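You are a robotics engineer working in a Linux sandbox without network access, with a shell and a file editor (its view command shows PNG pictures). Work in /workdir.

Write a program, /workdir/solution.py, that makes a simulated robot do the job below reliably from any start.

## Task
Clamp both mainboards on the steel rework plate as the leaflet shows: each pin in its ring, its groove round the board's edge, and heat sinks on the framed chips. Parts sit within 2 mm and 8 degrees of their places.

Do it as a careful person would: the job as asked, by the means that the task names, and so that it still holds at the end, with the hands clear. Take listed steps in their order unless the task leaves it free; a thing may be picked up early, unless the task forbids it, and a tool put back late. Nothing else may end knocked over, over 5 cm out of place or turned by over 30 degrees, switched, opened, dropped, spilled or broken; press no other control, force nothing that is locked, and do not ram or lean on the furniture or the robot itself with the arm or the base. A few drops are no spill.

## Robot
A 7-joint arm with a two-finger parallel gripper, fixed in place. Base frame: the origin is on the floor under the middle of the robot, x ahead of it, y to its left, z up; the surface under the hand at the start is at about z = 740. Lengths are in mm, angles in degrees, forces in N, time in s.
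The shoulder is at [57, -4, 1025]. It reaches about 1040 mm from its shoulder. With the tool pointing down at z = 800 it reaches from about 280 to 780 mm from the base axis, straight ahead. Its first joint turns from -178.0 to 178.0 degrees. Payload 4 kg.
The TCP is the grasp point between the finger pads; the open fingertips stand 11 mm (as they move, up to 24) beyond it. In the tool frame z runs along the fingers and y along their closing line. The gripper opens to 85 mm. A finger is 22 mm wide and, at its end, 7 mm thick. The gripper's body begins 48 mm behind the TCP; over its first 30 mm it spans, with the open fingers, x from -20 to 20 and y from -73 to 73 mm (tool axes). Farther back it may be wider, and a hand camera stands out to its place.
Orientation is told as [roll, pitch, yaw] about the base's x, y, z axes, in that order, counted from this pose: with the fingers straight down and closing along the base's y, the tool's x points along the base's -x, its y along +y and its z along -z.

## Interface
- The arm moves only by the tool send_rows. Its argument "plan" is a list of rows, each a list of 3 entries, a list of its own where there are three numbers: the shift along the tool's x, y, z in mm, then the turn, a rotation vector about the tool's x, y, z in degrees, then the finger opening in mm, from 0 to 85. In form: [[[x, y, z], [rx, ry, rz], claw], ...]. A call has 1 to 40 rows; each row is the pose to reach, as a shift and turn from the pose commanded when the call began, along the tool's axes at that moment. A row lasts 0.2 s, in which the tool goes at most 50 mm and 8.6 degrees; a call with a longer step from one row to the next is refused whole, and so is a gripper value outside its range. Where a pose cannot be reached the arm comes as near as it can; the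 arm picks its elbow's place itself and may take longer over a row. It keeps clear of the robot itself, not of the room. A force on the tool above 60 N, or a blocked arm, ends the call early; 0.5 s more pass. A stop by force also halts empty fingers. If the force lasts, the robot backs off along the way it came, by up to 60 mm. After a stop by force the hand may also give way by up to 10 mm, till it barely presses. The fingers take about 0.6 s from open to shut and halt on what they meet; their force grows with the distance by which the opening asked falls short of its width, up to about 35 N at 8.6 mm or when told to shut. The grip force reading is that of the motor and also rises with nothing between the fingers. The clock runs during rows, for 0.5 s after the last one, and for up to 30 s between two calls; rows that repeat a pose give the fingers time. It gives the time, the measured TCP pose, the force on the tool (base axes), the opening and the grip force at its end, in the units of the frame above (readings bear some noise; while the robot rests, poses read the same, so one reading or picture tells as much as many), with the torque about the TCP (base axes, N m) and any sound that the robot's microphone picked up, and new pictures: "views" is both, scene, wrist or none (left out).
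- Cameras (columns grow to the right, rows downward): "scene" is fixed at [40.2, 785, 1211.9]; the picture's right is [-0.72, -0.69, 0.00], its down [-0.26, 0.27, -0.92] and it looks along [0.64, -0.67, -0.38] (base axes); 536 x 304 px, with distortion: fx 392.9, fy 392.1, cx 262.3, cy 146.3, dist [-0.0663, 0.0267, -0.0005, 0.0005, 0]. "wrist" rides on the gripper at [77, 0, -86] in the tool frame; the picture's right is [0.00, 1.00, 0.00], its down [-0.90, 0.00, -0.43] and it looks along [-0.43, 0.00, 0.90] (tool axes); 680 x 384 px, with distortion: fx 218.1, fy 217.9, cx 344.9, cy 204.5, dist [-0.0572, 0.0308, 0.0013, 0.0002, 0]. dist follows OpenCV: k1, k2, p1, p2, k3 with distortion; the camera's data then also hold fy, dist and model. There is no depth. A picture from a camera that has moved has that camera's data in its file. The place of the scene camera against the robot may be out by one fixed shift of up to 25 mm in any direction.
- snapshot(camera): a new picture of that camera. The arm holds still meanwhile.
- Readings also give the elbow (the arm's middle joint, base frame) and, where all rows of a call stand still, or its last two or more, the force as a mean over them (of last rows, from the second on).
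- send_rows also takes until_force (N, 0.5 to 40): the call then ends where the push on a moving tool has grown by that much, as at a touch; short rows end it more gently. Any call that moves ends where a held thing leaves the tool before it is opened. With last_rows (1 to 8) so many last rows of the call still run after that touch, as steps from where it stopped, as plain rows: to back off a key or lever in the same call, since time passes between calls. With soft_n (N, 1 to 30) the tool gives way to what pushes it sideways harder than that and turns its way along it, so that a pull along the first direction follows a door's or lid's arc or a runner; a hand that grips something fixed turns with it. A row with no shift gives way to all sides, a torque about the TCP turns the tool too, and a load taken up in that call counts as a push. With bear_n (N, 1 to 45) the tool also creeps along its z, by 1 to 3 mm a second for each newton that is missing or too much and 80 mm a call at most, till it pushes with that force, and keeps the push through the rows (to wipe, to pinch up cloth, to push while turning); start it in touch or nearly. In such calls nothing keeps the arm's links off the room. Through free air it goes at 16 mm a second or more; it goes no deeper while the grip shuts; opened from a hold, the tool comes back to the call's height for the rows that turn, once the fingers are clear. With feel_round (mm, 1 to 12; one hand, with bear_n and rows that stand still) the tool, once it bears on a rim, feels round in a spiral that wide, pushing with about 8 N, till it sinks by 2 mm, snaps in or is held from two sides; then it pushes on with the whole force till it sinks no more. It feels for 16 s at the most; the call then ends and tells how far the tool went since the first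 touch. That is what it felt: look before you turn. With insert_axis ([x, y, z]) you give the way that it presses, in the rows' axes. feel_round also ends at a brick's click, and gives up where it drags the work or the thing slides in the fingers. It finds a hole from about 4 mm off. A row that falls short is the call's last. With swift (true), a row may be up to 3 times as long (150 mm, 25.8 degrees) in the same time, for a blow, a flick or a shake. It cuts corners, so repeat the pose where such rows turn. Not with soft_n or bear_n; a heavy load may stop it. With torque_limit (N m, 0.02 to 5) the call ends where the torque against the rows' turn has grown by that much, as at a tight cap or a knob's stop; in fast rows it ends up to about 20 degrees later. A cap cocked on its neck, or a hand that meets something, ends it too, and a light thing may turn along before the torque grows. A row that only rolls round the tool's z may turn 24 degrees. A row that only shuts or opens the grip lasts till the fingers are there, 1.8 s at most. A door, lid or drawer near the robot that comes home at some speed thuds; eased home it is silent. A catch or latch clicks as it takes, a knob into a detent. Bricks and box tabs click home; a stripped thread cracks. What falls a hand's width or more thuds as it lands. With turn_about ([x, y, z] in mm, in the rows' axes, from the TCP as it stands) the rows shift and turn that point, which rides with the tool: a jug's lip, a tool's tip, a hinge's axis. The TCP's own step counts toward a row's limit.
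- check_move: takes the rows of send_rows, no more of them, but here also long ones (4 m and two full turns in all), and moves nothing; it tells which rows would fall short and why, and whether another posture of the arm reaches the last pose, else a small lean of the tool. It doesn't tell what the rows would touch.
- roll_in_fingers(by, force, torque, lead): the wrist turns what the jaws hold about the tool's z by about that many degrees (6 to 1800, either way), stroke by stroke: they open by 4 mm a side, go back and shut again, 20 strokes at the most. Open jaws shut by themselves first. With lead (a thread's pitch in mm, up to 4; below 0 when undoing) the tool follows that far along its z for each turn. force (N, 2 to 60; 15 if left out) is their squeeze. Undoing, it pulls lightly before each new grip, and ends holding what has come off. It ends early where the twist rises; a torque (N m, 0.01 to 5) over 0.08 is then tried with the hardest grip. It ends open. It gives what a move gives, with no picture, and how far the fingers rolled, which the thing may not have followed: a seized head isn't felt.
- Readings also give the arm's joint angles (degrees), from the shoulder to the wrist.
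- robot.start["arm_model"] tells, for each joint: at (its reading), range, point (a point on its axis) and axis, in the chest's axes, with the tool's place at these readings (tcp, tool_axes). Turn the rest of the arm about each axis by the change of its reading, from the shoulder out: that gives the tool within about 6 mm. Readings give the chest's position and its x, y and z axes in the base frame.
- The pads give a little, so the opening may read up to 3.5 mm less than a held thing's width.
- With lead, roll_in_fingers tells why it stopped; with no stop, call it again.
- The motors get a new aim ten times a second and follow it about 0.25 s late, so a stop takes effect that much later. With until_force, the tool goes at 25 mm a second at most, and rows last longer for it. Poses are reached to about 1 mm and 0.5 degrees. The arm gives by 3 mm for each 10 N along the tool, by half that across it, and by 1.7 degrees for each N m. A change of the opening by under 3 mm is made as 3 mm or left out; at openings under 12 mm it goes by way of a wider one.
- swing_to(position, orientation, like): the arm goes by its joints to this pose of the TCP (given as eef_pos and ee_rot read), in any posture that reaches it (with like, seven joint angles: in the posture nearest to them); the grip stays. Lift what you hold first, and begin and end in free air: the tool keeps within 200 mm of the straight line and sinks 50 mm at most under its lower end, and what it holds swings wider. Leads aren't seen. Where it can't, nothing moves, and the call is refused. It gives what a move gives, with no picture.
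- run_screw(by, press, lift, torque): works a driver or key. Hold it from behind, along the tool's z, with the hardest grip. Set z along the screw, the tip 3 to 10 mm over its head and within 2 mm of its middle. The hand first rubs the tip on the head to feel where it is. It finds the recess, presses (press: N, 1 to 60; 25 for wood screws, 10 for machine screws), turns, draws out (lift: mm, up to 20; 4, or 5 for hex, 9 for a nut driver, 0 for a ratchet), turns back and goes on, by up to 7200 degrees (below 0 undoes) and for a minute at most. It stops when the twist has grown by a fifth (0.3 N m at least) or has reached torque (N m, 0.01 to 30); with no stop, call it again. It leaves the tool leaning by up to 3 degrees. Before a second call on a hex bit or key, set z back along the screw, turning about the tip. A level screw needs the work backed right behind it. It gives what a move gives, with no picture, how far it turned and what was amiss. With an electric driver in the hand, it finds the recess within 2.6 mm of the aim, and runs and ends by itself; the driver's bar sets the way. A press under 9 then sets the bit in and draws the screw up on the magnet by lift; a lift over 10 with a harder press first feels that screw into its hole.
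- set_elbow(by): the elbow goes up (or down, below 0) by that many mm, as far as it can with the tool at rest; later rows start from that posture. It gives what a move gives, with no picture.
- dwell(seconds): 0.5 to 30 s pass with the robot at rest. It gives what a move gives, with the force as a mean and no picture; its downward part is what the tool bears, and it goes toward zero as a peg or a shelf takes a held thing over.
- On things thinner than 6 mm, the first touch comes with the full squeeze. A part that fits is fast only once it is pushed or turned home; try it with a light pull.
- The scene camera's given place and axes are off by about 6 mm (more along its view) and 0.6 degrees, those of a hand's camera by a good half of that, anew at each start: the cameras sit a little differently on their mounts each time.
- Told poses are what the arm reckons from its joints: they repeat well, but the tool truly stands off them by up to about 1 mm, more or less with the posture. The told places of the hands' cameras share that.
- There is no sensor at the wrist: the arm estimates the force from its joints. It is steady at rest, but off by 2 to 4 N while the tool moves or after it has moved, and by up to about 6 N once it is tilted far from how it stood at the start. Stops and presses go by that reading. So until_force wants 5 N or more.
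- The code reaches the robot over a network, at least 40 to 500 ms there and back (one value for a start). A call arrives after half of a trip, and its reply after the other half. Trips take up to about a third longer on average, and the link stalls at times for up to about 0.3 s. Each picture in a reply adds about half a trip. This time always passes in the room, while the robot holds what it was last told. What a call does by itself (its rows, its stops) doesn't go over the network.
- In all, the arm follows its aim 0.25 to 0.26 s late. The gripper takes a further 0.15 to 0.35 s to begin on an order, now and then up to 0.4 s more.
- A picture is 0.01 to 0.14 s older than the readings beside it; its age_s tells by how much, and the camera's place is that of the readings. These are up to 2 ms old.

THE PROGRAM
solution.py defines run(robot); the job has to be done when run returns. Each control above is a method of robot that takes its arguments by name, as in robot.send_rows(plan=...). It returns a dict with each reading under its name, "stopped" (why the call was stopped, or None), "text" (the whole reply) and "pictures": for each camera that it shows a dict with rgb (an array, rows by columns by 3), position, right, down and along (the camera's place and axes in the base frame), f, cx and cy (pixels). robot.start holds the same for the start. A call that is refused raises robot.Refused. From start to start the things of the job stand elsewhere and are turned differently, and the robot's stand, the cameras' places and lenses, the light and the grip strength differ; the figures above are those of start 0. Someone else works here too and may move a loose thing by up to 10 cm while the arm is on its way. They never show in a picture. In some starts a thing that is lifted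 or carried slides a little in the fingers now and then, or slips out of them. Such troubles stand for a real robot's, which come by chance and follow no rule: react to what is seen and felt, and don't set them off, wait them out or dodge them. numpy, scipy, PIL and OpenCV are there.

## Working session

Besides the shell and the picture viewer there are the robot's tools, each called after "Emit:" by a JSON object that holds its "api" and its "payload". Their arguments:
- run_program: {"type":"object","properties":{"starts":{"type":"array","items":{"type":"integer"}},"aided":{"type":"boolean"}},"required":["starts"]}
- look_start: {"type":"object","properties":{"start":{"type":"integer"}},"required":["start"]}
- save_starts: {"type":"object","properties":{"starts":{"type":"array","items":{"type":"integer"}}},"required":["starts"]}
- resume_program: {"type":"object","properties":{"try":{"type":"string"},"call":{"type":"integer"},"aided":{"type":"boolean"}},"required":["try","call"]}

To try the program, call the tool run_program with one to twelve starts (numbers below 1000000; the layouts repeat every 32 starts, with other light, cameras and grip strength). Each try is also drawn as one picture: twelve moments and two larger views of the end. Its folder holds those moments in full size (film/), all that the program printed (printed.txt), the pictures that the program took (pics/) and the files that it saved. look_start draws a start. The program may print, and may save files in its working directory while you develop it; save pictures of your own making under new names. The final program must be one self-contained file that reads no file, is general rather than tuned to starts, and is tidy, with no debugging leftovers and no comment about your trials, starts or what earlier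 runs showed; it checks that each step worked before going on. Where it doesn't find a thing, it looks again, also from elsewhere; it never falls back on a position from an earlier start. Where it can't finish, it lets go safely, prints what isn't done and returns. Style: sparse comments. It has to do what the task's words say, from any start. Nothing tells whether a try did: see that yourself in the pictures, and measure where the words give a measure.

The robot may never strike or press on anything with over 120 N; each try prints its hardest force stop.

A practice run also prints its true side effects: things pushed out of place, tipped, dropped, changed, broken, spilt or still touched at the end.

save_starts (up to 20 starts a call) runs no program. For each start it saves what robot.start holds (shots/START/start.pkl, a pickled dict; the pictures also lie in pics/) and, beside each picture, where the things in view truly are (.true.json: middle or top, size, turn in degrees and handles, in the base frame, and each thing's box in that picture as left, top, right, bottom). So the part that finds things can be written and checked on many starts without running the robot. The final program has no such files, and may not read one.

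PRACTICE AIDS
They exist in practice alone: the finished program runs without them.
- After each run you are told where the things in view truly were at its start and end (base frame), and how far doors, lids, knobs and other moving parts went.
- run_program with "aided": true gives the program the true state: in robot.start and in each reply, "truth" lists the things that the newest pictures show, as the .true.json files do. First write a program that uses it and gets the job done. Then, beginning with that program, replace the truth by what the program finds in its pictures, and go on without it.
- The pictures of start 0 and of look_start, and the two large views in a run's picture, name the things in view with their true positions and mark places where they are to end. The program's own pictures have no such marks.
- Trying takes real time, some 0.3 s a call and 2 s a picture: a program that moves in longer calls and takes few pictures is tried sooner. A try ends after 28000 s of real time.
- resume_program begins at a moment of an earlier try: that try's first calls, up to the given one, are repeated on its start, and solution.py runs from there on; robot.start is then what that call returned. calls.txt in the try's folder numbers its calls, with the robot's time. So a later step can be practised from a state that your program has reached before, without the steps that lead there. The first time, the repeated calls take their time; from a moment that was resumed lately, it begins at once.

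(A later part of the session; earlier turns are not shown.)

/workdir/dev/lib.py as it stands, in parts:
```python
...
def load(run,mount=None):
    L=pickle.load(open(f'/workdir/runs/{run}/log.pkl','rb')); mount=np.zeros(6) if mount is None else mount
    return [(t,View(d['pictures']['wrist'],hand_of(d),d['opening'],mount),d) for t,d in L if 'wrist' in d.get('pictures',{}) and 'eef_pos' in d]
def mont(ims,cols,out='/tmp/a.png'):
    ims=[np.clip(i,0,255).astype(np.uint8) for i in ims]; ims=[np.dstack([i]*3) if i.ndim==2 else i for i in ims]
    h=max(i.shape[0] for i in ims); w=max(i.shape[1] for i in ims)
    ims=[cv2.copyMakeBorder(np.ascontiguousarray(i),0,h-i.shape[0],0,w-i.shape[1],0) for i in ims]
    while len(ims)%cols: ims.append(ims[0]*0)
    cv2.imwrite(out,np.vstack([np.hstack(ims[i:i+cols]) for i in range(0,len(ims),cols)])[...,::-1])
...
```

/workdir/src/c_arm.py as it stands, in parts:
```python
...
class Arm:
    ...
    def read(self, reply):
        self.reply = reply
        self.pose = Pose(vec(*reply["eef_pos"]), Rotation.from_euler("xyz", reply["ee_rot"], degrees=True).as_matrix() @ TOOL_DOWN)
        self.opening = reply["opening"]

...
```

```bash
cd /workdir && cat src/b_x_site.py dev/lib.py dev/e5.py
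```

```text
class Chart:
    """The table top at height z as seen from above, blended from several views."""
    CELL = 1.5

    def __init__(self, views, z):
        xs, ys = np.arange(250, 960, self.CELL), np.arange(-750, 750, self.CELL)
        self.points = lattice(xs, ys, [z]).reshape(len(xs), len(ys), 3)
        total, weights = 0, 1e-12
        for view in views:
            rgb, seen = view.colours(self.points)
            sight = view.camera.p - self.points
            weight = (seen * (sight[..., 2] / np.linalg.norm(sight, axis=2)) ** 12)[..., None]
            total, weights = total + rgb * weight, weights + weight
        self.rgb = (total / weights).astype(np.float32)

    def blobs(self, mask, least, most=np.inf):
        """Masks of the patches with an area in that range, the largest first."""
        _, labels, stats, _ = cv2.connectedComponentsWithStats(mask)
        areas = stats[1:, cv2.CC_STAT_AREA] * self.CELL ** 2
        return [labels == i + 1 for i in np.argsort(-areas) if least < areas[i] < most]

    def rectangle(self, blob):
        """Pose and size of the rectangle round a patch, with its x along the longer side."""
        middle, size, angle = cv2.minAreaRect(self.points[blob][:, :2].astype(np.float32))
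        return Pose(vec(*middle, self.points[0, 0, 2]), rz(angle + 90 * (size[0] < size[1]))), vec(max(size), min(size))


@dataclass
class Box:
    pose: Pose
    half: np.ndarray
    round: bool = False

    def gap(self, points):
        q = abs(self.pose.local(points))
        if self.round:
            q[..., 0], q[..., 1] = np.hypot(q[..., 0], q[..., 1]), 0
        q -= self.half
        return np.linalg.norm(np.maximum(q, 0), axis=-1) + np.minimum(q.max(-1), 0)

    def covers(self, points, grown=0.0):
        return (abs(self.pose.local(points)[..., :2]) < self.half[:2] + grown).all(-1)


class Site:
    """What is known of the work place. Placed things are kept in the plate's frame."""

    def __init__(self):
        self.level = 752.0  # top of the plate, until it is felt
        self.mat = self.leaflet = self.plate = None
        self.loose, self.placed, self.stands = [], {}, []

    @property
    def table(self):
        return self.level - 12

    @property
    def travel_level(self):
        return self.level + 26

    def things(self):
        return self.loose + [Thing(place.kind, self.plate @ pose, True) for place, pose in self.placed.items()]

    def tops(self):
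        """The mat, the plate with its pads, and the boards' stands."""
        pads = [Box(self.plate.shifted(self.plate.R @ board.pose.p * [1, 1, 0]), vec(14, 24, 4)) for board in BOARDS]
        return [self.mat, Box(self.plate.shifted(-3 * UP), PLATE_SIZE / 2), *pads, *self.stands]

    def floors(self, point):
        """The heights on which a thing near that point may rest."""
        boards = [Box(t.pose.shifted(-UP), t.kind.size / 2) for t in self.things() if t.kind.family == "board"]
        near = vec(*point[:2], self.level) + lattice([-3, 3], [-3, 3], [0])
        heights = [np.where(box.covers(near), box.pose.p[2] + box.half[2], self.table) for box in self.tops() + boards]
        return set(np.max(heights, axis=0))

    def obstacles(self, but=None):
        boxes = [self.leaflet]
        for thing in self.things():
            if thing is not but:
                rough = vec(42, 42, 6) if thing.kind.family == "board" else vec(12, 12, 9)
                boxes.append(Box(thing.pose, thing.kind.size / 2, thing.kind.round) if thing.sure else Box(thing.pose, rough, True))
        return boxes

    def find_mat(self, views):
        chart = Chart(views, self.level - 6)
        blobs = chart.blobs(closed(opened(teal(chart.rgb), 1), 3), 8000)
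        if not blobs:
            raise Failed("the mat is not in sight")
        pose, size = chart.rectangle(np.any(blobs, axis=0))
        self.mat = Box(Pose(pose.p - 3 * UP, rz(wrap(pose.yaw + 90, 180))), vec(*size[::-1], 6) / 2)
        self.find_leaflet(views)

    def find_leaflet(self, views):
        """The leaflet's foot is a long bright step behind the mat. Where it doesn't show, all behind the mat is kept clear."""
        depth, along = self.mat.half[0] + np.arange(8, 80), np.arange(-450, 450, 3.0)
        best, foot, half = 0, self.mat.pose.nudged([depth[0], 0, -3, 0, 0, 0]), 450
        for angle in np.arange(-4, 4.1, 0.25):
            frame = self.mat.pose.turned(rz(angle)).at_height(self.table)
            shots = [view.colours(frame(lattice(depth, along, [0])).reshape(len(depth), -1, 3)) for view in views[-4:]]
            grey = sum(rgb.min(-1) * seen for rgb, seen in shots) / (sum(seen for _, seen in shots) + 1e-6) + 10
            step = np.log(grey[4:] / grey[:-4])
            totals = np.clip(step, -0.1, 0.25).sum(1)
            bright = np.flatnonzero(median_filter(step[totals.argmax()], 7) > 0.08)
            span = along[max(np.split(bright, np.flatnonzero(np.diff(bright) > 10) + 1), key=len)]
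            if totals.max() > best and len(span) > 110:
                best, half = totals.max(), max(np.ptp(span) / 2, 212) + 5
                foot = frame.nudged([depth[totals.argmax() + 2], (span[0] + span[-1]) / 2, 0, 0, 0, 0])
        self.leaflet = Box(foot.turned(spin([0, 30, 0])).nudged([150, 0, 100, 0, 0, 0]), vec(150, half, 215))
        note("leaflet", self.mat.pose.local(foot.p), foot.yaw, half, "mat", self.mat.pose.p, self.mat.pose.yaw, self.mat.half)  # dev

    def work_area(self, chart):
        return self.mat.covers(chart.points, 170) & (self.leaflet.gap(chart.points * [1, 1, 0] + self.table * UP) > 1)

    def find_plate(self, views):
        chart = Chart(views, self.level)
        rgb = cv2.blur(chart.rgb, (3, 3))
        plain = abs(rgb[..., 0] - rgb[..., 1]) < 0.25 * rgb[..., 1]
        steel = plain & self.mat.covers(chart.points, 60) & self.work_area(chart) & (rgb.max(-1) < 85)
        steel |= ~teal(rgb) & self.mat.covers(chart.points, -8)
        found = []
        for blob in chart.blobs(opened(closed(steel, 2), 30), 18000, 40000):
            pose = chart.rectangle(blob)[0]
            view = max(views, key=lambda v: v.sees(v.project(pose(PLATE.points))).mean() / np.linalg.norm(v.camera.p - pose.p))
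            found += [PLATE.search([view], pose.turned(rz(flip)), 9, 1, np.arange(-4, 4.1)) for flip in (0, 180)]
        note("plate", [(x.p, round(x.yaw, 1), round(s, 2)) for x, s in found])  # dev
        pose, score = max(found, key=lambda x: x[1], default=(None, 0))
        if score < 0.12:
            raise Failed("the plate is not in sight")
        self.plate = pose

    def calibrate(self, views):
        """Finds how the camera sits on its mount, from the plate's rings in views from all round."""
        mount, plate, sightings = views[0].mount, self.plate.at_height(self.level), []
        for view, ring in itertools.product(views, RINGS):
            pose, score = ring.search([view], plate, 11, 0.8)
            if score > 0.45 and view.sees(view.project(pose(ring.points))).all():
                sightings.append((view, ring.points.mean(0), view.project(pose(ring.points.mean(0)))))
        if len(sightings) < 4 * len(views):
            raise Failed("too few rings are in sight")

        def misses(x):
            mount[:] = x[6:]
            errors = [view.project(plate.nudged(x)(point)) - pixel for view, point, pixel in sightings]
            return np.r_[np.ravel(errors), 30 * x[2], 3 * x[3:5], 0.1 * x[6:9], x[9:]]

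        x = least_squares(misses, np.r_[np.zeros(6), mount], loss="soft_l1").x
        mount[:] = x[6:]
        rings = Lines.join(RINGS)
        plate, share = rings.fit(views, plate.nudged(x), [2, 2, FIRM, 0.1, 0.1, 1], [1, 1, 1, 0.1, 0.1, 0.1])
        note("calibrate", len(sightings), mount, plate.p, plate.yaw, plate.tilt, share)  # dev
        if share < 0.6:
            mount[:] = 0
            raise Failed("the views of the plate disagree")
        self.plate = Pose(plate.p, rz(plate.yaw))

    def track_plate(self, views, held=()):
        """Follows small moves of the plate; gives its pose as these views have it."""
        views = [view.without([*self.things(), *held]) for view in views]
        pose, share = PLATE.fit(views, PLATE.search(views, self.plate, 3, 0.6)[0], [1, 1, 0.4, FIRM, FIRM, 0.5])
        note("   plate moved", self.plate.local(pose.p), "%.2f share %.2f" % (wrap(pose.yaw - self.plate.yaw), share))  # dev
        if share < 0.15:
            raise Failed("the plate is not where it was")
        self.plate = pose.at_height(self.level)
        return pose

    def find_loose(self, views):
        chart = Chart(views, self.level + 3)
        area = self.work_area(chart)
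        self.loose = self.find_boards(chart, area) + self.find_parts(chart, area)

    def find_boards(self, chart, area):
        """Boards are broad patches of fine grain."""
        green = chart.rgb[..., 1]
        grain = cv2.blur(abs(cv2.GaussianBlur(green, (0, 0), 0.6) - cv2.GaussianBlur(green, (0, 0), 1.5)), (3, 3))
        grain = np.where(area & ~teal(chart.rgb), np.minimum(grain - np.median(grain[teal(chart.rgb)]), 2.5), -1)
        for board in self.placed.keys() & BOARDS:
            grain[Box(self.plate @ board.pose, board.kind.size / 2).covers(chart.points, 4)] = -1
        grain = cv2.filter2D(grain, -1, disc(14) / disc(14).sum())
        _, g, b = np.moveaxis(cv2.blur(chart.rgb, (21, 21)), -1, 0)
        found = []
        for kind in (board.kind for board in BOARDS if board not in self.placed):
            score = grain * ((g > 1.13 * b) == (kind.colour == "green"))
            blobs = chart.blobs((score > max(0.88 * score.max(), 1)).astype(np.uint8), 0)
            found += [Thing(kind, Pose(chart.points[blob].mean(0), np.eye(3))) for blob in blobs[:2]]
            note("   boards", kind.colour, [(chart.points[x].mean(0), score[x].max().round(2)) for x in chart.blobs((score > 1).astype(np.uint8), 0)])  # dev
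        return found

    def find_parts(self, chart, area):
        """Pins and heat sinks are small patches of strong colour."""
        rgb = cv2.blur(chart.rgb, (3, 3))
        hue, saturation, value = np.moveaxis(cv2.cvtColor(rgb, cv2.COLOR_RGB2HSV), -1, 0)
        gaudy = area & (saturation > 0.22) & (saturation * value > 36) & ((hue < 70) | (hue > 207))
        for place in self.placed.keys() - BOARDS:
            gaudy &= np.linalg.norm((chart.points - self.plate(self.placed[place].p))[..., :2], axis=-1) > 14
        found = []
        for blob in chart.blobs(opened(gaudy, 2), 50, 900):
            tint, point = np.median(wrap(hue[blob])), chart.points[blob].mean(0)
            if tint < 11:
                kind = PINS["blue" if tint < -80 else "red"]
            elif tint > 39 and np.median(saturation[blob]) > 0.42:
                kind = PINS["yellow"]
            else:
                kind = LARGE if blob.sum() * chart.CELL ** 2 > 215 else SMALL
            found.append(Thing(kind, Pose(vec(*point[:2], max(self.floors(point)) + 8), np.eye(3))))
            note("   blob", kind.colour, kind.size[0], point[:2].round(), round(tint), blob.sum() * 2.25, "%.2f" % np.median(saturation[blob]))  # dev
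        return found
import glob,pickle,time,sys,json
for _f in sorted(glob.glob('/workdir/src/*.py')): exec(compile(open(_f).read(),_f,'exec'))
def note(*a):
    if VERB: print(*a)
VERB=True
np.set_printoptions(precision=2,suppress=True,linewidth=200)
def hand_of(d): return Pose(vec(*d["eef_pos"]), Rotation.from_euler("xyz", d["ee_rot"], degrees=True).as_matrix() @ TOOL_DOWN)
def load(run,mount=None):
    L=pickle.load(open(f'/workdir/runs/{run}/log.pkl','rb')); mount=np.zeros(6) if mount is None else mount
    return [(t,View(d['pictures']['wrist'],hand_of(d),d['opening'],mount),d) for t,d in L if 'wrist' in d.get('pictures',{}) and 'eef_pos' in d]
def mont(ims,cols,out='/tmp/a.png'):
    ims=[np.clip(i,0,255).astype(np.uint8) for i in ims]; ims=[np.dstack([i]*3) if i.ndim==2 else i for i in ims]
    h=max(i.shape[0] for i in ims); w=max(i.shape[1] for i in ims)
    ims=[cv2.copyMakeBorder(np.ascontiguousarray(i),0,h-i.shape[0],0,w-i.shape[1],0) for i in ims]
    while len(ims)%cols: ims.append(ims[0]*0)
    cv2.imwrite(out,np.vstack([np.hstack(ims[i:i+cols]) for i in range(0,len(ims),cols)])[...,::-1])
def crop(v,P,half=30,sc=4,pts=(),txt=''):
    u=np.round(v.project(np.array(P,float))).astype(int); u=np.clip(u,0,[679,383])
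    im=cv2.copyMakeBorder(v.rgb,half,half,half,half,0)[u[1]:u[1]+2*half,u[0]:u[0]+2*half]
    im=cv2.resize(im,None,fx=sc,fy=sc,interpolation=cv2.INTER_CUBIC)
    for k,Q in enumerate(pts):
        for q in (v.project(Q) if Q.shape[-1]==3 else Q).reshape(-1,2):
            cv2.circle(im,tuple(np.round(((q-u+half+.5)*sc-.5)*16).astype(int)),14,[(255,0,255),(0,255,0),(255,255,0)][k%3],-1,16,4)
    cv2.putText(im,txt,(2,12),0,.42,(255,255,0),1,16)
    return im
import pickle
def run(robot):
    arm=Arm(robot); log=[('start',robot.start)]
    T=robot.start['truth']; f=lambda n:[t for t in T if n in t['name']]
    cu=f('customer')[0]; Rm=rz(cu['yaw']+90); mat=Pose(vec(*cu['centre'][:2],740)-Rm@[75,170,0],Rm)
    n=Rm@vec(-.866,0,.5); foot=mat([178,0,0]); H=hand_points(85)
    def gap(x):
        P=x(H); return min(((P-foot)@n).min(),P[:,2].min()-772)
    free=lambda x:gap(x)>5
    def go(x,tag,info=None):
        path=arm.route(arm.aim,x,free)
        if path is None: print('no route',tag); return
        ok=arm.follow(path+[x,x],look=True); r=arm.reply; r['info']=info; log.append((tag,r))
        print(tag,r['clock'],ok,len(path),np.round(np.array(r['joint angles'])-arm.joints(x)),r['joint angles'][6])
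    def view(t,R,d,off): return Pose(t-d*(R@spin([0,-off,0])@UP)-R@CAMERA,R)
    try:
        c=np.round(mat.p[1],-1)
        arm.swing(Pose(vec(440,c,980),tool(180)))
        for x,y in ((440,180),(650,180),(650,-180),(440,-180)):
            p=mat([x-590,y,220]); az=heading(p-arm.shoulder)
            for tl in (0,5,10,15,20):
                g=Pose(p,tool(180,tl,0))
                if arm.joints(g) is not None and free(g): break
            go(g,'survey')
        pl=vec(*f('plate')[0]['centre']); az=heading(pl-arm.shoulder)
        for yaw,d in ((50,190),(130,160),(230,190),(310,160)): go(view(pl,tool(az+yaw),d,14),'plate')
        odd=[t for t in T if t['tilt']]
        rest=[t for t in T if not t['tilt'] and 'sink' in t['name']][:2]+f('yellow')+[f('red')[0],f('blue')[0]]
        for t in f('mainboard')+odd+rest:
            c=vec(*t['centre']); az=heading(c-arm.shoulder); seen=[]
            cands=[]
            for yaw,tl,off in itertools.product(range(30,331,30),(0,10,20,30),(0,14,27)):
                g=view(c,tool(az+yaw,tl,az),150 if off<20 else 170,off)
                if arm.joints(g) is not None and gap(g)>8: cands.append((g,unit(g(CAMERA)-c),tl+abs(yaw-180)/20))
            for k in range(3 if t['tilt'] else 2):
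                if not cands: break
                def cost(x):
                    if not seen: return x[2]+abs(angle_between(x[1],UP)-5)
                    return x[2]*.3-min(50,min(angle_between(x[1],s) for s in seen))+max(0,angle_between(x[1],UP)-40)*2
                g,d,_=min(cands,key=cost); seen.append(d); go(g,t['name'],t)
    finally:
        pickle.dump(log,open('log.pkl','wb')); print(' '*3000)
```

View /workdir/start0/pics/000_wrist.png

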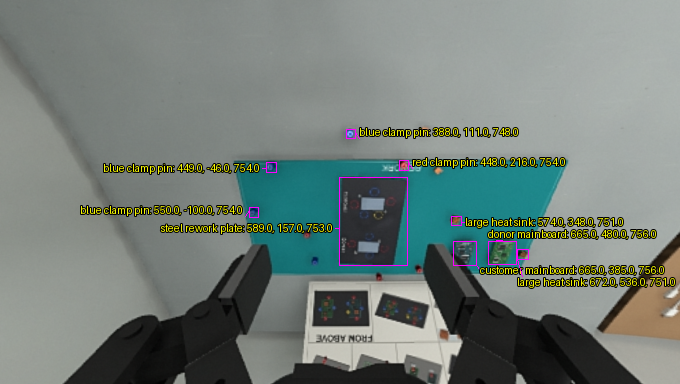

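```bash
cd /workdir && cat dev/base.py dev/e3.py dev/e4.py dev/fine.py dev/t_rec.py dev/t_site.py; ls runs/006_start16 runs/006_start16/pics runs/007_start16; cat runs/006_start16/printed.txt | head -80
```

```text
import numpy as np, pickle, cv2
from scipy.spatial.transform import Rotation as Rot
np.set_printoptions(precision=2,suppress=True,linewidth=200)
R0=np.diag([-1.,1,-1])
def rpy(r): return Rot.from_euler('xyz',r,degrees=True).as_matrix()@R0
def torpy(R): return Rot.from_matrix(R@R0).as_euler('xyz',degrees=True)
def Rz(a): return Rot.from_euler('z',a,degrees=True).as_matrix()
def Ry(a): return Rot.from_euler('y',a,degrees=True).as_matrix()
class A:
    def __init__(s,robot):
        s.r=robot; s.log=[]; s.take(robot.start); s.p=s.mp.copy(); s.R=s.mR.copy(); s.claw=85
    def take(s,d,tag=''):
        s.d=d
        if 'eef_pos' in d:
            s.mp=np.array(d['eef_pos'],float); s.mR=rpy(d['ee_rot'])
        s.log.append((tag,d))
    def go(s,p,R=None,claw=None,step=40,hold=0,tag='',**k):
        R=s.R if R is None else R; claw=s.claw if claw is None else claw
        p=np.array(p,float)
        d=s.R.T@(p-s.p); w=Rot.from_matrix(s.R.T@R).as_rotvec(degrees=True)
        n=int(max(1,np.ceil(np.linalg.norm(d)/step),np.ceil(np.linalg.norm(w)/8)))
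        rows=[[list(d*i/n),list(w*i/n),claw] for i in range(1,n+1)]
        rows+=[rows[-1]]*hold
        r=s.r.send_rows(plan=rows,**k); s.take(r,tag); s.claw=claw
        err=s.mp-p
        if r['stopped'] or np.linalg.norm(err)>4: s.p=s.mp.copy(); s.R=R if r['stopped'] else s.mR.copy()
        else: s.p=p; s.R=R
        if tag: print(tag,'t',r['clock'],'at',s.mp,'err',err,'F',r['force'],'op',r['opening'],r['grip_force'],(r['stopped'] or '')[:40],r.get('sound',''))
        return r
    def swing(s,p,R,like=None):
        k={} if like is None else dict(like=list(like))
        r=s.r.swing_to(position=list(map(float,p)),orientation=list(torpy(R)),**k); s.take(r); s.p=np.array(p,float); s.R=R
        print('swing',r['clock'],s.mp-p,r['joint angles'],r['stopped'])
    def snap(s,tag,cam='wrist'):
        r=s.r.snapshot(camera=cam); s.take(r,tag); return r
    def save(s): pickle.dump(s.log,open('log.pkl','wb'))
CAM=np.array([77,0,-86.])
def Rx(a): return Rot.from_euler('x',a,degrees=True).as_matrix()
def ori(yaw,tilt=0,toward=0):
    t=np.radians(toward)
    return Rot.from_rotvec(np.radians(tilt)*np.array([np.sin(t),-np.cos(t),0])).as_matrix()@Rz(yaw)@R0
class Kin:
    def __init__(s,st):
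        m=st['arm_model']; s.at=np.array(m['at']); o=np.array(st['chest position'])
        s.pt=np.array(m['point'])+o; s.ax=np.array(m['axis']); s.ax/=np.linalg.norm(s.ax,axis=1)[:,None]
        s.tcp=np.array(m['tcp'])+o; s.R=Rot.from_matrix(np.array(m['tool_axes']).T).as_matrix()
    def fk(s,q):
        Rs=Rot.from_rotvec(s.ax*np.radians(q-s.at)[:,None]).as_matrix()
        R=np.eye(3); t=np.zeros(3); P=[];W=[]
        for i in range(7):
            P.append(R@s.pt[i]+t); W.append(R@s.ax[i])
            t=t+R@(s.pt[i]-Rs[i]@s.pt[i]); R=R@Rs[i]
        return R@s.tcp+t,R@s.R,np.array(P),np.array(W)
    def ik(s,p,R,q=None):
        if q is None:
            az=np.degrees(np.arctan2(p[1],p[0]-60)); yaw=np.degrees(np.arctan2(-R[0,1],R[1,1]))
            q=np.array([az,50,0,70,0,60,(yaw-az)%360-180.])
        q=np.array(q,float); f=[0,1,3,4,5,6]
        for _ in range(40):
            a,B,P,W=s.fk(q); e=np.r_[p-a,300*Rot.from_matrix(R@B.T).as_rotvec()]
            if np.linalg.norm(e)<.1: return q
            J=np.c_[np.cross(W,a-P),300*W].T[:,f]
            d=np.degrees(np.linalg.solve(J.T@J+100*np.eye(6),J.T@e)); q[f]+=d*min(1,25/abs(d).max())
        return None
def tip(w): return 10.9+.957*(np.sqrt(57.15**2-(w/2-4.9)**2)-43.04)
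def run(robot):
    a=A(robot); k=Kin(robot.start)
    def tr(n):
        for t in a.d.get('truth',[]):
            if n in t['name'] and np.hypot(*(np.array(t['centre'][:2])-a.mp[:2]))<30: print('   truth',t)
    def P(x,y,z=0): return np.array([575,65,0])+Rz(-90)@[x,y,z]
    def pick(p,ztip,R,w,n):
        a.go([p[0],p[1],830],R,claw=w+12)
        a.go([p[0],p[1],ztip+tip(w)+30],hold=2,tag='pre',views='wrist')
        a.go([p[0],p[1],ztip+tip(w)],step=10,hold=1,tag='down')
        a.go(a.p,claw=w-5,hold=3,tag='grip',views='wrist')
        a.go(a.p+[0,0,45],step=15,hold=2,tag='lift',views='wrist'); tr(n)
    try:
        p=np.array([520,100,900.]); a.swing(p,ori(180),k.ik(p,ori(180)))
        a.go(P(0,0,800),claw=16,hold=3)
        a.go(P(0,0,780)); a.go(P(0,0,770),step=1,until_force=5,tag='touchplate')
        a.go(P(0,0,800)); a.go(P(-56,0,800)); a.go(P(-56,0,784)); a.go(P(-56,0,770),step=1,until_force=5,tag='touchpad')
        a.go(P(-56,0,830))
        pick([665,235],752.0,ori(180),46,'customer')
        a.go(P(-56,0,820)); a.go(P(-56,0,795),hold=2,tag='hover',views='wrist'); tr('customer')
        a.go(P(-56,0,783),hold=2,tag='hover',views='wrist'); tr('customer')
        a.go(P(-56,0,770),step=1,until_force=6,tag='seat',views='wrist'); tr('customer')
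        a.go(a.p,claw=56,hold=3,tag='open'); a.go(a.p+[0,0,45],hold=2,tag='up',views='wrist'); tr('customer')
        pick([675,-37],754.5,ori(180),15,'pin')
        a.go(P(-62,47,830)); a.go(P(-62,47,805),hold=2,tag='hover',views='wrist')
        a.go(P(-62,47,790)); a.go(P(-62,47,775),step=1,until_force=5,tag='pintouch',views='wrist'); tr('pin')
        z=a.p[2]
        for y in (44,42,40.5,39.2,38.2,37.2,39.2):
            a.go(P(-62,y,z),step=1,hold=2,tag='slide%.1f'%y)
        a.go(a.p,hold=1,tag='in',views='wrist'); tr('pin')
        a.go(a.p,claw=22,hold=3,tag='open'); a.go(a.p+[0,0,45],hold=2,tag='up',views='wrist'); tr('pin'); tr('customer')
        pick([545,324],751,ori(94),16,'sink')
        a.go(P(-62.9,15.3,830),ori(90)); a.go(P(-62.9,15.3,810),hold=2,tag='hover',views='wrist')
        a.go(P(-62.9,15.3,792),hold=2,tag='hover',views='wrist'); tr('sink')
        a.go(P(-62.9,15.3,778),step=1,until_force=5,tag='sinktouch',views='wrist'); tr('sink')
        z=a.p[2]
        for x,y in ((1,0),(2,0),(0,0),(-1,0),(-2,0),(0,0),(0,1),(0,2),(0,0),(0,-1),(0,-2),(0,0)):
            a.go(P(-62.9+x,15.3+y,z-.5),step=1,hold=2,tag='wig%d,%d'%(x,y))
        a.go(a.p,claw=21,hold=3,tag='open'); a.go(a.p+[0,0,45],hold=2,tag='up',views='wrist'); tr('sink')
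        a.go(a.p+[0,-77,0],hold=2,claw=85,tag='up',views='wrist')
        a.go([500,120,830],ori(180)); a.go([500,120,830],ori(180,35,180),hold=2,tag='side',views='wrist')
    finally:
        a.save(); print(' '*3000)
def tip(w): return 10.9+.957*(np.sqrt(57.15**2-(w/2-4.9)**2)-43.04)
def run(robot):
    a=A(robot); print(robot.start.keys()); a.claw=22
    def tr(n):
        for t in a.d.get('truth',[]):
            if n in t['name'] and np.hypot(*(np.array(t['centre'][:2])-a.mp[:2]))<40: print('   truth',t['centre'],t['yaw'],t['tilt'])
    def P(x,y,z=0): return np.array([575,65,0])+Rz(-90)@[x,y,z]
    try:
        a.go(P(-62,15,830),ori(90),claw=11,hold=3)
        y=20.
        for h in (767.5,766,764,762):
            for k in range(7):
                a.go(P(-62,y-4,h+24.4),step=10,hold=1) if k==0 else None
                a.go(P(-62,y-2+k*.6,h+24.4),hold=2,tag='push %.1f outer %.1f'%(h,575+y-2+k*.6+12.5),views='wrist' if k in (0,3,6) else 'none'); tr('pin')
            y+=1.6
        a.go(P(40,0,830),ori(180),claw=85); a.go(P(40,-30,800),hold=2,tag='fine',views='wrist')
        rng=np.random.default_rng(0); p=a.p.copy()
        for k in range(24):
            if k%6==0:
                p=P(40,-30,800)+rng.normal(size=3)*3; a.go(p+[0,0,20],step=20); a.go(p,step=10,hold=2,tag='fine',views='wrist')
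            elif k%6==5:
                p=p-[0,0,2]; a.go(a.p-[0,0,2],step=1,hold=2,tag='fine',views='wrist')
            else:
                if k%6==3: p=p+np.r_[rng.normal(size=2)*.7,0]
                a.go(a.p+(p-a.mp),hold=2,tag='fine',views='wrist')
            a.log[-1][1]['want']=p.copy(); a.log[-1][1]['cmd']=a.p.copy()
    finally:
        a.save(); print(' '*3000)
import sys; sys.argv=['x']
__name__='m'
exec(open('dev/ba.py').read())
RINGS=[('r',-62,39.15),('y',-28.75,16),('b',-28.75,-16),('b',-83.25,2),('r',-52,-39.15),('r',62,39.15),('b',83.25,6),('b',28.75,0),('r',51,-39.15)]
fix=np.load('dev/fix16.npy')
V=views('007_start16',['fine'])
Q=np.array([[x,y,0] for c,x,y in RINGS])@Rz(-90).T+[576,65.3,752]
for t,v,d in V[1:]:
    v.set(fix); obs=[]
    for j in range(5,9):
        p,q=ring(v,Q[j],RINGS[j][0],8.7)
        if q>.6: obs.append((j,v.proj(p)))
    r=least_squares(lambda x:np.concatenate([v.proj(Q[j]-x)-u for j,u in obs]),np.zeros(3))
    R=rpy(d['ee_rot']); ce=v.o0-R@[77,0,-86]; tr=ce+r.x
    print(len(obs),'cmd-want',d['cmd']-d['want'],'eef-want',d['eef_pos']-d['want'],'cam-want',ce-d['want'],'true-want',tr-d['want'],d['joint angles'][:4],np.array(d['ee_rot']))
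exec(open('dev/lib.py').read())
cal=pickle.load(open('dev/cal.pkl','rb')); VERB=False
for s in (4,10,20,27,28,29):
    V=load(f'008_start{s}',cal[s][0]); groups=[]
    for t,v,d in V:
        if d.get('info') and ('sink' in t or 'yellow' in t):
            if groups and groups[-1][0]==d['info']: groups[-1][1].append(v)
            else: groups.append((d['info'],[v]))
    for info,vs in groups:
        col='copper'; c=vec(*info['centre']); t0=time.time()
        T,mg=recognise(col,vs,c+[2,-2,1],lambda p:[740 if info['foot_top_z'][0]<744 else 746]); P=T.pose
        pl=[tangent_planes(v,col,c) for v in vs]; pl=[x for x in pl if x]
        print(s,info['name'][:10],'|',T.kind.size[0],(P.p-c).round(1),'tilt',info['tilt'],round(P.tilt),'dyaw',round(wrap(P.yaw-info['yaw'],180)),'margin %.2f'%mg,len(pl),np.array([fit_solid(k,pl,ATTITUDES)[1] for k in WARM_KINDS]),'%.1f'%(time.time()-t0))
exec(open('dev/lib.py').read())
for s in map(int,sys.argv[1:]):
    V=load(f'008_start{s}'); S=Site(); t0=time.time(); print('==',s)
    T={(t['name'],tuple(t['centre'])) for _,_,d in V for t in d['truth']}
    S.find_mat([V[0][1]])
    sv=[v for t,v,d in V if t=='survey']
    S.find_mat(sv); S.find_plate(sv); S.calibrate([v for t,v,d in V if t=='plate']); S.find_mat(sv); S.find_loose(sv)
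    for t in S.loose:
        n,p=min(T,key=lambda x:np.linalg.norm(np.array(x[1][:2])-t.pose.p[:2]) + 100*('plate' in x[0]))
        print('  ',t.kind.colour,int(t.kind.size[0]),n[:6],(t.pose.p-p).round(),end=';')
    print(len(S.loose),time.time()-t0)
runs/006_start16:
calls.txt
film
film.png
log.pkl
pics
printed.txt
solution.py

runs/006_start16/pics:
000_scene.json
000_scene.png
000_wrist.json
000_wrist.png
014_wrist.json
014_wrist.png
017_wrist.json
017_wrist.png
018_wrist.json
018_wrist.png
021_wrist.json
021_wrist.png
022_wrist.json
022_wrist.png
023_wrist.json
023_wrist.png
026_wrist.json
026_wrist.png
029_wrist.json
029_wrist.png
031_wrist.json
031_wrist.png
033_wrist.json
033_wrist.png
035_wrist.json
035_wrist.png
038_wrist.json
038_wrist.png
048_wrist.json
048_wrist.png
051_wrist.json
051_wrist.png
053_wrist.json
053_wrist.png
056_wrist.json
056_wrist.png
057_wrist.json
057_wrist.png
060_wrist.json
060_wrist.png
061_wrist.json
061_wrist.png
063_wrist.json
063_wrist.png
080_wrist.json
080_wrist.png
082_wrist.json
082_wrist.png
084_wrist.json
084_wrist.png

runs/007_start16:
calls.txt
film
film.png
log.pkl
pics
printed.txt
solution.py
swing 8.2 [ 0.4  0.2 -0.1] [11.2, 30.4, -1.3, 94.2, 0.6, 55.4, -12.8] None
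touchplate t 13.7 at [575.   64.9 776.3] err [ 0.  -0.1  6.3] F [-0.5, 0.1, 1.8] op 15.6 0.0 stopped in row 8: the force on the tool  
touchpad t 19.7 at [575.2 120.8 780.1] err [ 0.2 -0.2 10.1] F [-1.2, -1.0, 1.5] op 15.6 0.0 stopped in row 8: the force on the tool  
pre t 24.6 at [665.4 235.3 803.8] err [0.4  0.3  0.21] F [0.1, -0.7, 1.0] op 58.0 0.1  
down t 26.4 at [664.5 235.1 773.1] err [-0.5   0.1  -0.49] F [0.7, -0.7, 1.7] op 58.0 0.1  
grip t 28.6 at [664.6 235.1 773.5] err [-0.4   0.1  -0.09] F [0.7, -0.6, 1.8] op 46.0 17.8  
lift t 30.7 at [664.5 235.7 818.7] err [-0.5   0.7   0.11] F [-0.1, -0.1, -0.1] op 46.0 18.4  
   truth {'name': 'customer mainboard', 'centre': [665.0, 236.0, 801.0], 'size': [46.0, 70.0, 3.0], 'yaw': -90.0, 'tilt': 0, 'foot_top_z': [799.0, 803.0]}
hover t 34.1 at [575.  121.5 795. ] err [0.  0.5 0. ] F [-0.7, 0.0, 1.1] op 46.0 17.7  
   truth {'name': 'customer mainboard', 'centre': [575.0, 122.0, 777.0], 'size': [46.0, 70.0, 3.0], 'yaw': -90.0, 'tilt': 0, 'foot_top_z': [775.0, 779.0]}
hover t 35.9 at [574.4 121.  783.3] err [-0.6  0.   0.3] F [0.0, -0.1, 1.8] op 46.0 17.7  
   truth {'name': 'customer mainboard', 'centre': [575.0, 121.0, 765.0], 'size': [46.0, 70.0, 3.0], 'yaw': -90.0, 'tilt': 0, 'foot_top_z': [764.0, 767.0]}
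seat t 39.3 at [574.8 121.1 775.4] err [-0.2  0.1  5.4] F [0.0, 0.8, 1.7] op 46.0 17.8 stopped in row 12: the force on the tool 
   truth {'name': 'customer mainboard', 'centre': [575.0, 121.0, 758.0], 'size': [46.0, 70.0, 3.0], 'yaw': -90.0, 'tilt': 0, 'foot_top_z': [756.0, 760.0]}
open t 41.6 at [574.9 121.  775.4] err [ 0.1 -0.1  0. ] F [0.0, 0.7, 1.4] op 56.4 0.1  
up t 43.3 at [575.1 121.4 820.6] err [0.3 0.3 0.2] F [-1.3, 0.7, -1.4] op 55.9 0.0  
   truth {'name': 'customer mainboard', 'centre': [575.0, 121.0, 758.0], 'size': [46.0, 70.0, 3.0], 'yaw': -90.0, 'tilt': 0, 'foot_top_z': [756.0, 759.0]}
pre t 46.8 at [674.7 -37.2 808.9] err [-0.3  -0.2   0.05] F [-0.4, 0.5, 0.7] op 27.1 0.0  
down t 48.6 at [674.6 -36.6 778.8] err [-0.4   0.4  -0.05] F [0.1, -0.4, 1.9] op 27.1 0.0  
grip t 50.9 at [674.8 -36.6 779.3] err [-0.2   0.4   0.45] F [-0.2, -0.3, 4.4] op 14.8 17.7  
lift t 53.0 at [675.2 -36.7 823.6] err [ 0.2   0.3  -0.25] F [0.3, 0.8, -0.4] op 14.8 17.5  
   truth {'name': 'red clamp pin', 'centre': [675.0, -37.0, 798.0], 'size': [15.0, 15.0, 16.0], 'yaw': -17.0, 'tilt': 0, 'foot_top_z': [790.0, 807.0]}
hover t 56.5 at [621.6 126.9 805.1] err [-0.4 -0.1  0.1] F [-0.4, 0.3, 0.5] op 14.8 17.7  
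pintouch t 59.7 at [621.7 127.  785.6] err [-0.3  0.  10.6] F [0.3, 0.3, 0.5] op 14.8 17.7 stopped in row 6: the force on the tool  
   truth {'name': 'red clamp pin', 'centre': [622.0, 127.0, 760.0], 'size': [15.0, 15.0, 16.0], 'yaw': -17.0, 'tilt': 0, 'foot_top_z': [752.0, 768.0]}
slide44.0 t 61.8 at [619.4 126.7 785.5] err [ 0.4 -0.3 -0.1] F [0.5, 0.5, 1.0] op 14.8 17.8  
slide42.0 t 63.4 at [617.2 127.1 785.2] err [ 0.2  0.1 -0.4] F [0.7, -0.2, 0.5] op 14.8 17.9  
slide40.5 t 65.1 at [615.8 127.3 785.5] err [ 0.3  0.3 -0.1] F [1.1, 0.1, 0.9] op 14.8 17.4  
slide39.2 t 66.7 at [614.4 127.2 785.3] err [ 0.2  0.2 -0.3] F [1.1, -0.1, 1.0] op 14.8 17.4  
slide38.2 t 68.2 at [614.2 127.1 785.6] err [1.  0.1 0. ] F [3.0, -0.6, 0.7] op 14.8 17.4  
slide37.2 t 69.7 at [614.2 127.2 785.6] err [2.  0.2 0. ] F [3.0, -0.4, 0.7] op 14.8 17.8  
slide39.2 t 71.4 at [614.3 127.3 785.4] err [ 0.1  0.3 -0.2] F [1.8, -0.5, 0.8] op 14.8 18.0  
in t 72.6 at [614.3 127.3 785.5] err [ 0.1  0.3 -0.1] F [1.4, -0.3, 0.8] op 14.8 17.8  
   truth {'name': 'red clamp pin', 'centre': [614.0, 127.0, 760.0], 'size': [15.0, 15.0, 16.0], 'yaw': -17.0, 'tilt': 0, 'foot_top_z': [752.0, 768.0]}
open t 74.8 at [614.2 127.3 785.5] err [ 0.   0.3 -0.1] F [0.7, -0.2, 1.0] op 22.1 0.1  
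up t 76.5 at [614.1 126.8 830.8] err [-0.1 -0.2  0.2] F [-0.2, -0.1, -0.4] op 22.1 0.1  
   truth {'name': 'red clamp pin', 'centre': [614.0, 127.0, 760.0], 'size': [15.0, 15.0, 16.0], 'yaw': -18.0, 'tilt': 0, 'foot_top_z': [752.0, 768.0]}
pre t 81.3 at [545.5 323.7 805.1] err [ 0.5  -0.3  -0.22] F [-0.5, 0.1, -0.1] op 28.1 0.2  
down t 83.2 at [545.4 323.9 774.8] err [ 0.4  -0.1  -0.52] F [-0.5, 1.1, 1.9] op 28.1 0.0  
grip t 85.5 at [545.5 323.9 775.3] err [ 0.5  -0.1  -0.02] F [-0.4, 1.2, 1.9] op 16.1 18.8  
lift t 87.5 at [545.7 324.4 819.9] err [ 0.7   0.4  -0.42] F [0.0, -0.7, -0.7] op 16.1 18.4  
   truth {'name': 'large heat sink', 'centre': [546.0, 325.0, 796.0], 'size': [16.0, 16.0, 11.0], 'yaw': 4.0, 'tilt': 0, 'foot_top_z': [791.0, 802.0]}
hover t 91.2 at [590.3 127.8 809.7] err [ 0.  -0.1 -0.3] F [-0.6, 0.0, 0.4] op 16.1 18.8  
hover t 92.9 at [590.3 128.1 791.6] err [ 0.   0.2 -0.4] F [-1.0, 1.0, 1.7] op 16.1 18.5  
   truth {'name': 'large heat sink', 'centre': [590.0, 129.0, 768.0], 'size': [16.0, 16.0, 11.0], 'yaw': 0.0, 'tilt': 0, 'foot_top_z': [762.0, 773.0]}
sinktouch t 95.5 at [590.9 128.1 788. ] err [ 0.6  0.2 10. ] F [-0.3, 1.1, 1.1] op 16.1 18.3 stopped in row 8: the force on the tool  
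   truth {'name': 'large heat sink', 'centre': [591.0, 129.0, 764.0], 'size': [16.0, 16.0, 11.0], 'yaw': 0.0, 'tilt': 0, 'foot_top_z': [759.0, 770.0]}
wig1,0 t 97.3 at [589.9 127.4 787.6] err [-0.4  0.5  0.1] F [0.7, 1.2, 0.0] op 16.1 18.9  
wig2,0 t 98.8 at [589.8 126.1 787.5] err [-0.5  0.2  0. ] F [0.1, 1.7, 0.0] op 16.1 18.3  
wig0,0 t 100.4 at [589.9 127.4 787.3] err [-0.4 -0.5 -0.2] F [0.3, 0.0, -0.3] op 16.1 19.1  
wig-1,0 t 102.0 at [590.2 127.9 787.4] err [-0.1 -1.  -0.1] F [-0.4, -2.1, 0.4] op 16.1 18.6  
wig-2,0 t 103.4 at [590.2 128.2 787.5] err [-0.1 -1.7  0. ] F [0.0, -3.3, 0.2] op 16.1 18.8  
wig0,0 t 105.0 at [590.1 128.1 787.5] err [-0.2  0.2  0. ] F [-0.2, -0.6, 0.1] op 16.1 18.7  
wig0,1 t 106.6 at [590.6 128.1 787.4] err [-0.7  0.2 -0.1] F [-0.4, 0.1, 0.1] op 16.1 19.0  
wig0,2 t 108.1 at [591.3 128.  787.3] err [-1.   0.1 -0.2] F [-3.0, 0.2, 0.5] op 16.1 18.9  
wig0,0 t 109.9 at [589.9 127.8 787.5] err [-0.4 -0.1  0. ] F [-1.1, -0.2, 0.5] op 16.1 18.8  
wig0,-1 t 111.4 at [589.5 127.7 787.6] err [ 0.2 -0.2  0.1] F [1.4, 0.1, 0.2] op 16.1 19.3  
wig0,-2 t 112.9 at [589.4 127.7 787.7] err [ 1.1 -0.2  0.2] F [2.1, 0.2, 0.0] op 16.1 18.6  
wig0,0 t 114.6 at [589.5 127.8 787.6] err [-0.8 -0.1  0.1] F [-0.3, 0.7, 0.3] op 16.1 18.8  
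open t 116.7 at [589.5 127.8 787.6] err [-0.8 -0.1  0.1] F [-1.0, 0.5, 0.7] op 21.1 0.1  
up t 118.3 at [589.8 128.3 832.4] err [-0.5  0.4 -0.1] F [-1.3, -0.4, 0.3] op 21.1 0.1  
   truth {'name': 'large heat sink', 'centre': [590.0, 128.0, 763.0], 'size': [16.0, 16.0, 11.0], 'yaw': 0.0, 'tilt': 0, 'foot_top_z': [758.0, 769.0]}
up t 120.6 at [590.2  50.8 832.1] err [-0.1 -0.1 -0.4] F [-0.4, 0.1, 0.9] op 84.8 0.0  
side t 126.3 at [499.7 119.3 830.1] err [-0.3 -0.7  0.1] F [-0.6, 2.3, -0.6] op 84.8 0.0  
                                                                                                                                                                                                                                                                                                                                                                                                                                                                                                                                                                                                                                                                                                                                                                                                                                                                                                                                                                                                                                                                                                                                                                                                                                                                                                                                                                                                                                                                                                                                                                                                                                                                                                                                                                                                                                                                                                                                                                   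                                                                                                                                                                                                                                                                                                                                                                                                                                                                                                                                                                                                                                                                                                                                                                                                                                                                                                                                                                                                                                                                                                                                                     
```

```bash
cd /workdir && cat > /tmp/m.py <<'E'
exec(open('dev/lib.py').read())
V=load('006_start16',np.zeros(6))
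for i,(t,v,d) in enumerate(V): print(i,t,d['eef_pos'],d['opening'])
ims=[]
for i in (4,5,11,12,13,14,17,18,19,20,21,22):
    t,v,d=V[i]
    im=cv2.resize(v.rgb[150:384,205:485],None,fx=1.6,fy=1.6,interpolation=cv2.INTER_CUBIC); cv2.putText(im,f'{i} {t}',(2,14),0,.5,(255,255,0),1,16); ims.append(im)
mont(ims,4)
E
python3 /tmp/m.py; cat dev/fix16.npy | head -c 100; python3 -c "
import numpy as np; print(np.load('dev/fix16.npy'))"
```

```text
0  [459.0, 34.8, 1072.7] 85.2
1 pre [665.4, 235.3, 803.8] 58.0
2 grip [664.6, 235.1, 773.5] 46.0
3 lift [664.5, 235.7, 818.7] 46.0
4 hover [575.0, 121.5, 795.0] 46.0
5 hover [574.4, 121.0, 783.3] 46.0
6 seat [574.8, 121.1, 775.4] 46.0
7 up [575.1, 121.4, 820.6] 55.9
8 pre [674.7, -37.2, 808.9] 27.1
9 grip [674.8, -36.6, 779.3] 14.8
10 lift [675.2, -36.7, 823.6] 14.8
11 hover [621.6, 126.9, 805.1] 14.8
12 pintouch [621.7, 127.0, 785.6] 14.8
13 in [614.3, 127.3, 785.5] 14.8
14 up [614.1, 126.8, 830.8] 22.1
15 pre [545.5, 323.7, 805.1] 28.1
16 grip [545.5, 323.9, 775.3] 16.1
17 lift [545.7, 324.4, 819.9] 16.1
18 hover [590.3, 127.8, 809.7] 16.1
19 hover [590.3, 128.1, 791.6] 16.1
20 sinktouch [590.9, 128.1, 788.0] 16.1
21 up [589.8, 128.3, 832.4] 21.1
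22 up [590.2, 50.8, 832.1] 84.8
23 side [499.7, 119.3, 830.1] 84.8
�NUMPYv{'descr': '<f8', 'fortran_order': False, 'shape': (6,), }                                 [ 1.50684908  0.76154457 -4.78639048 -0.19676039 -0.19452413  0.19292353]
```

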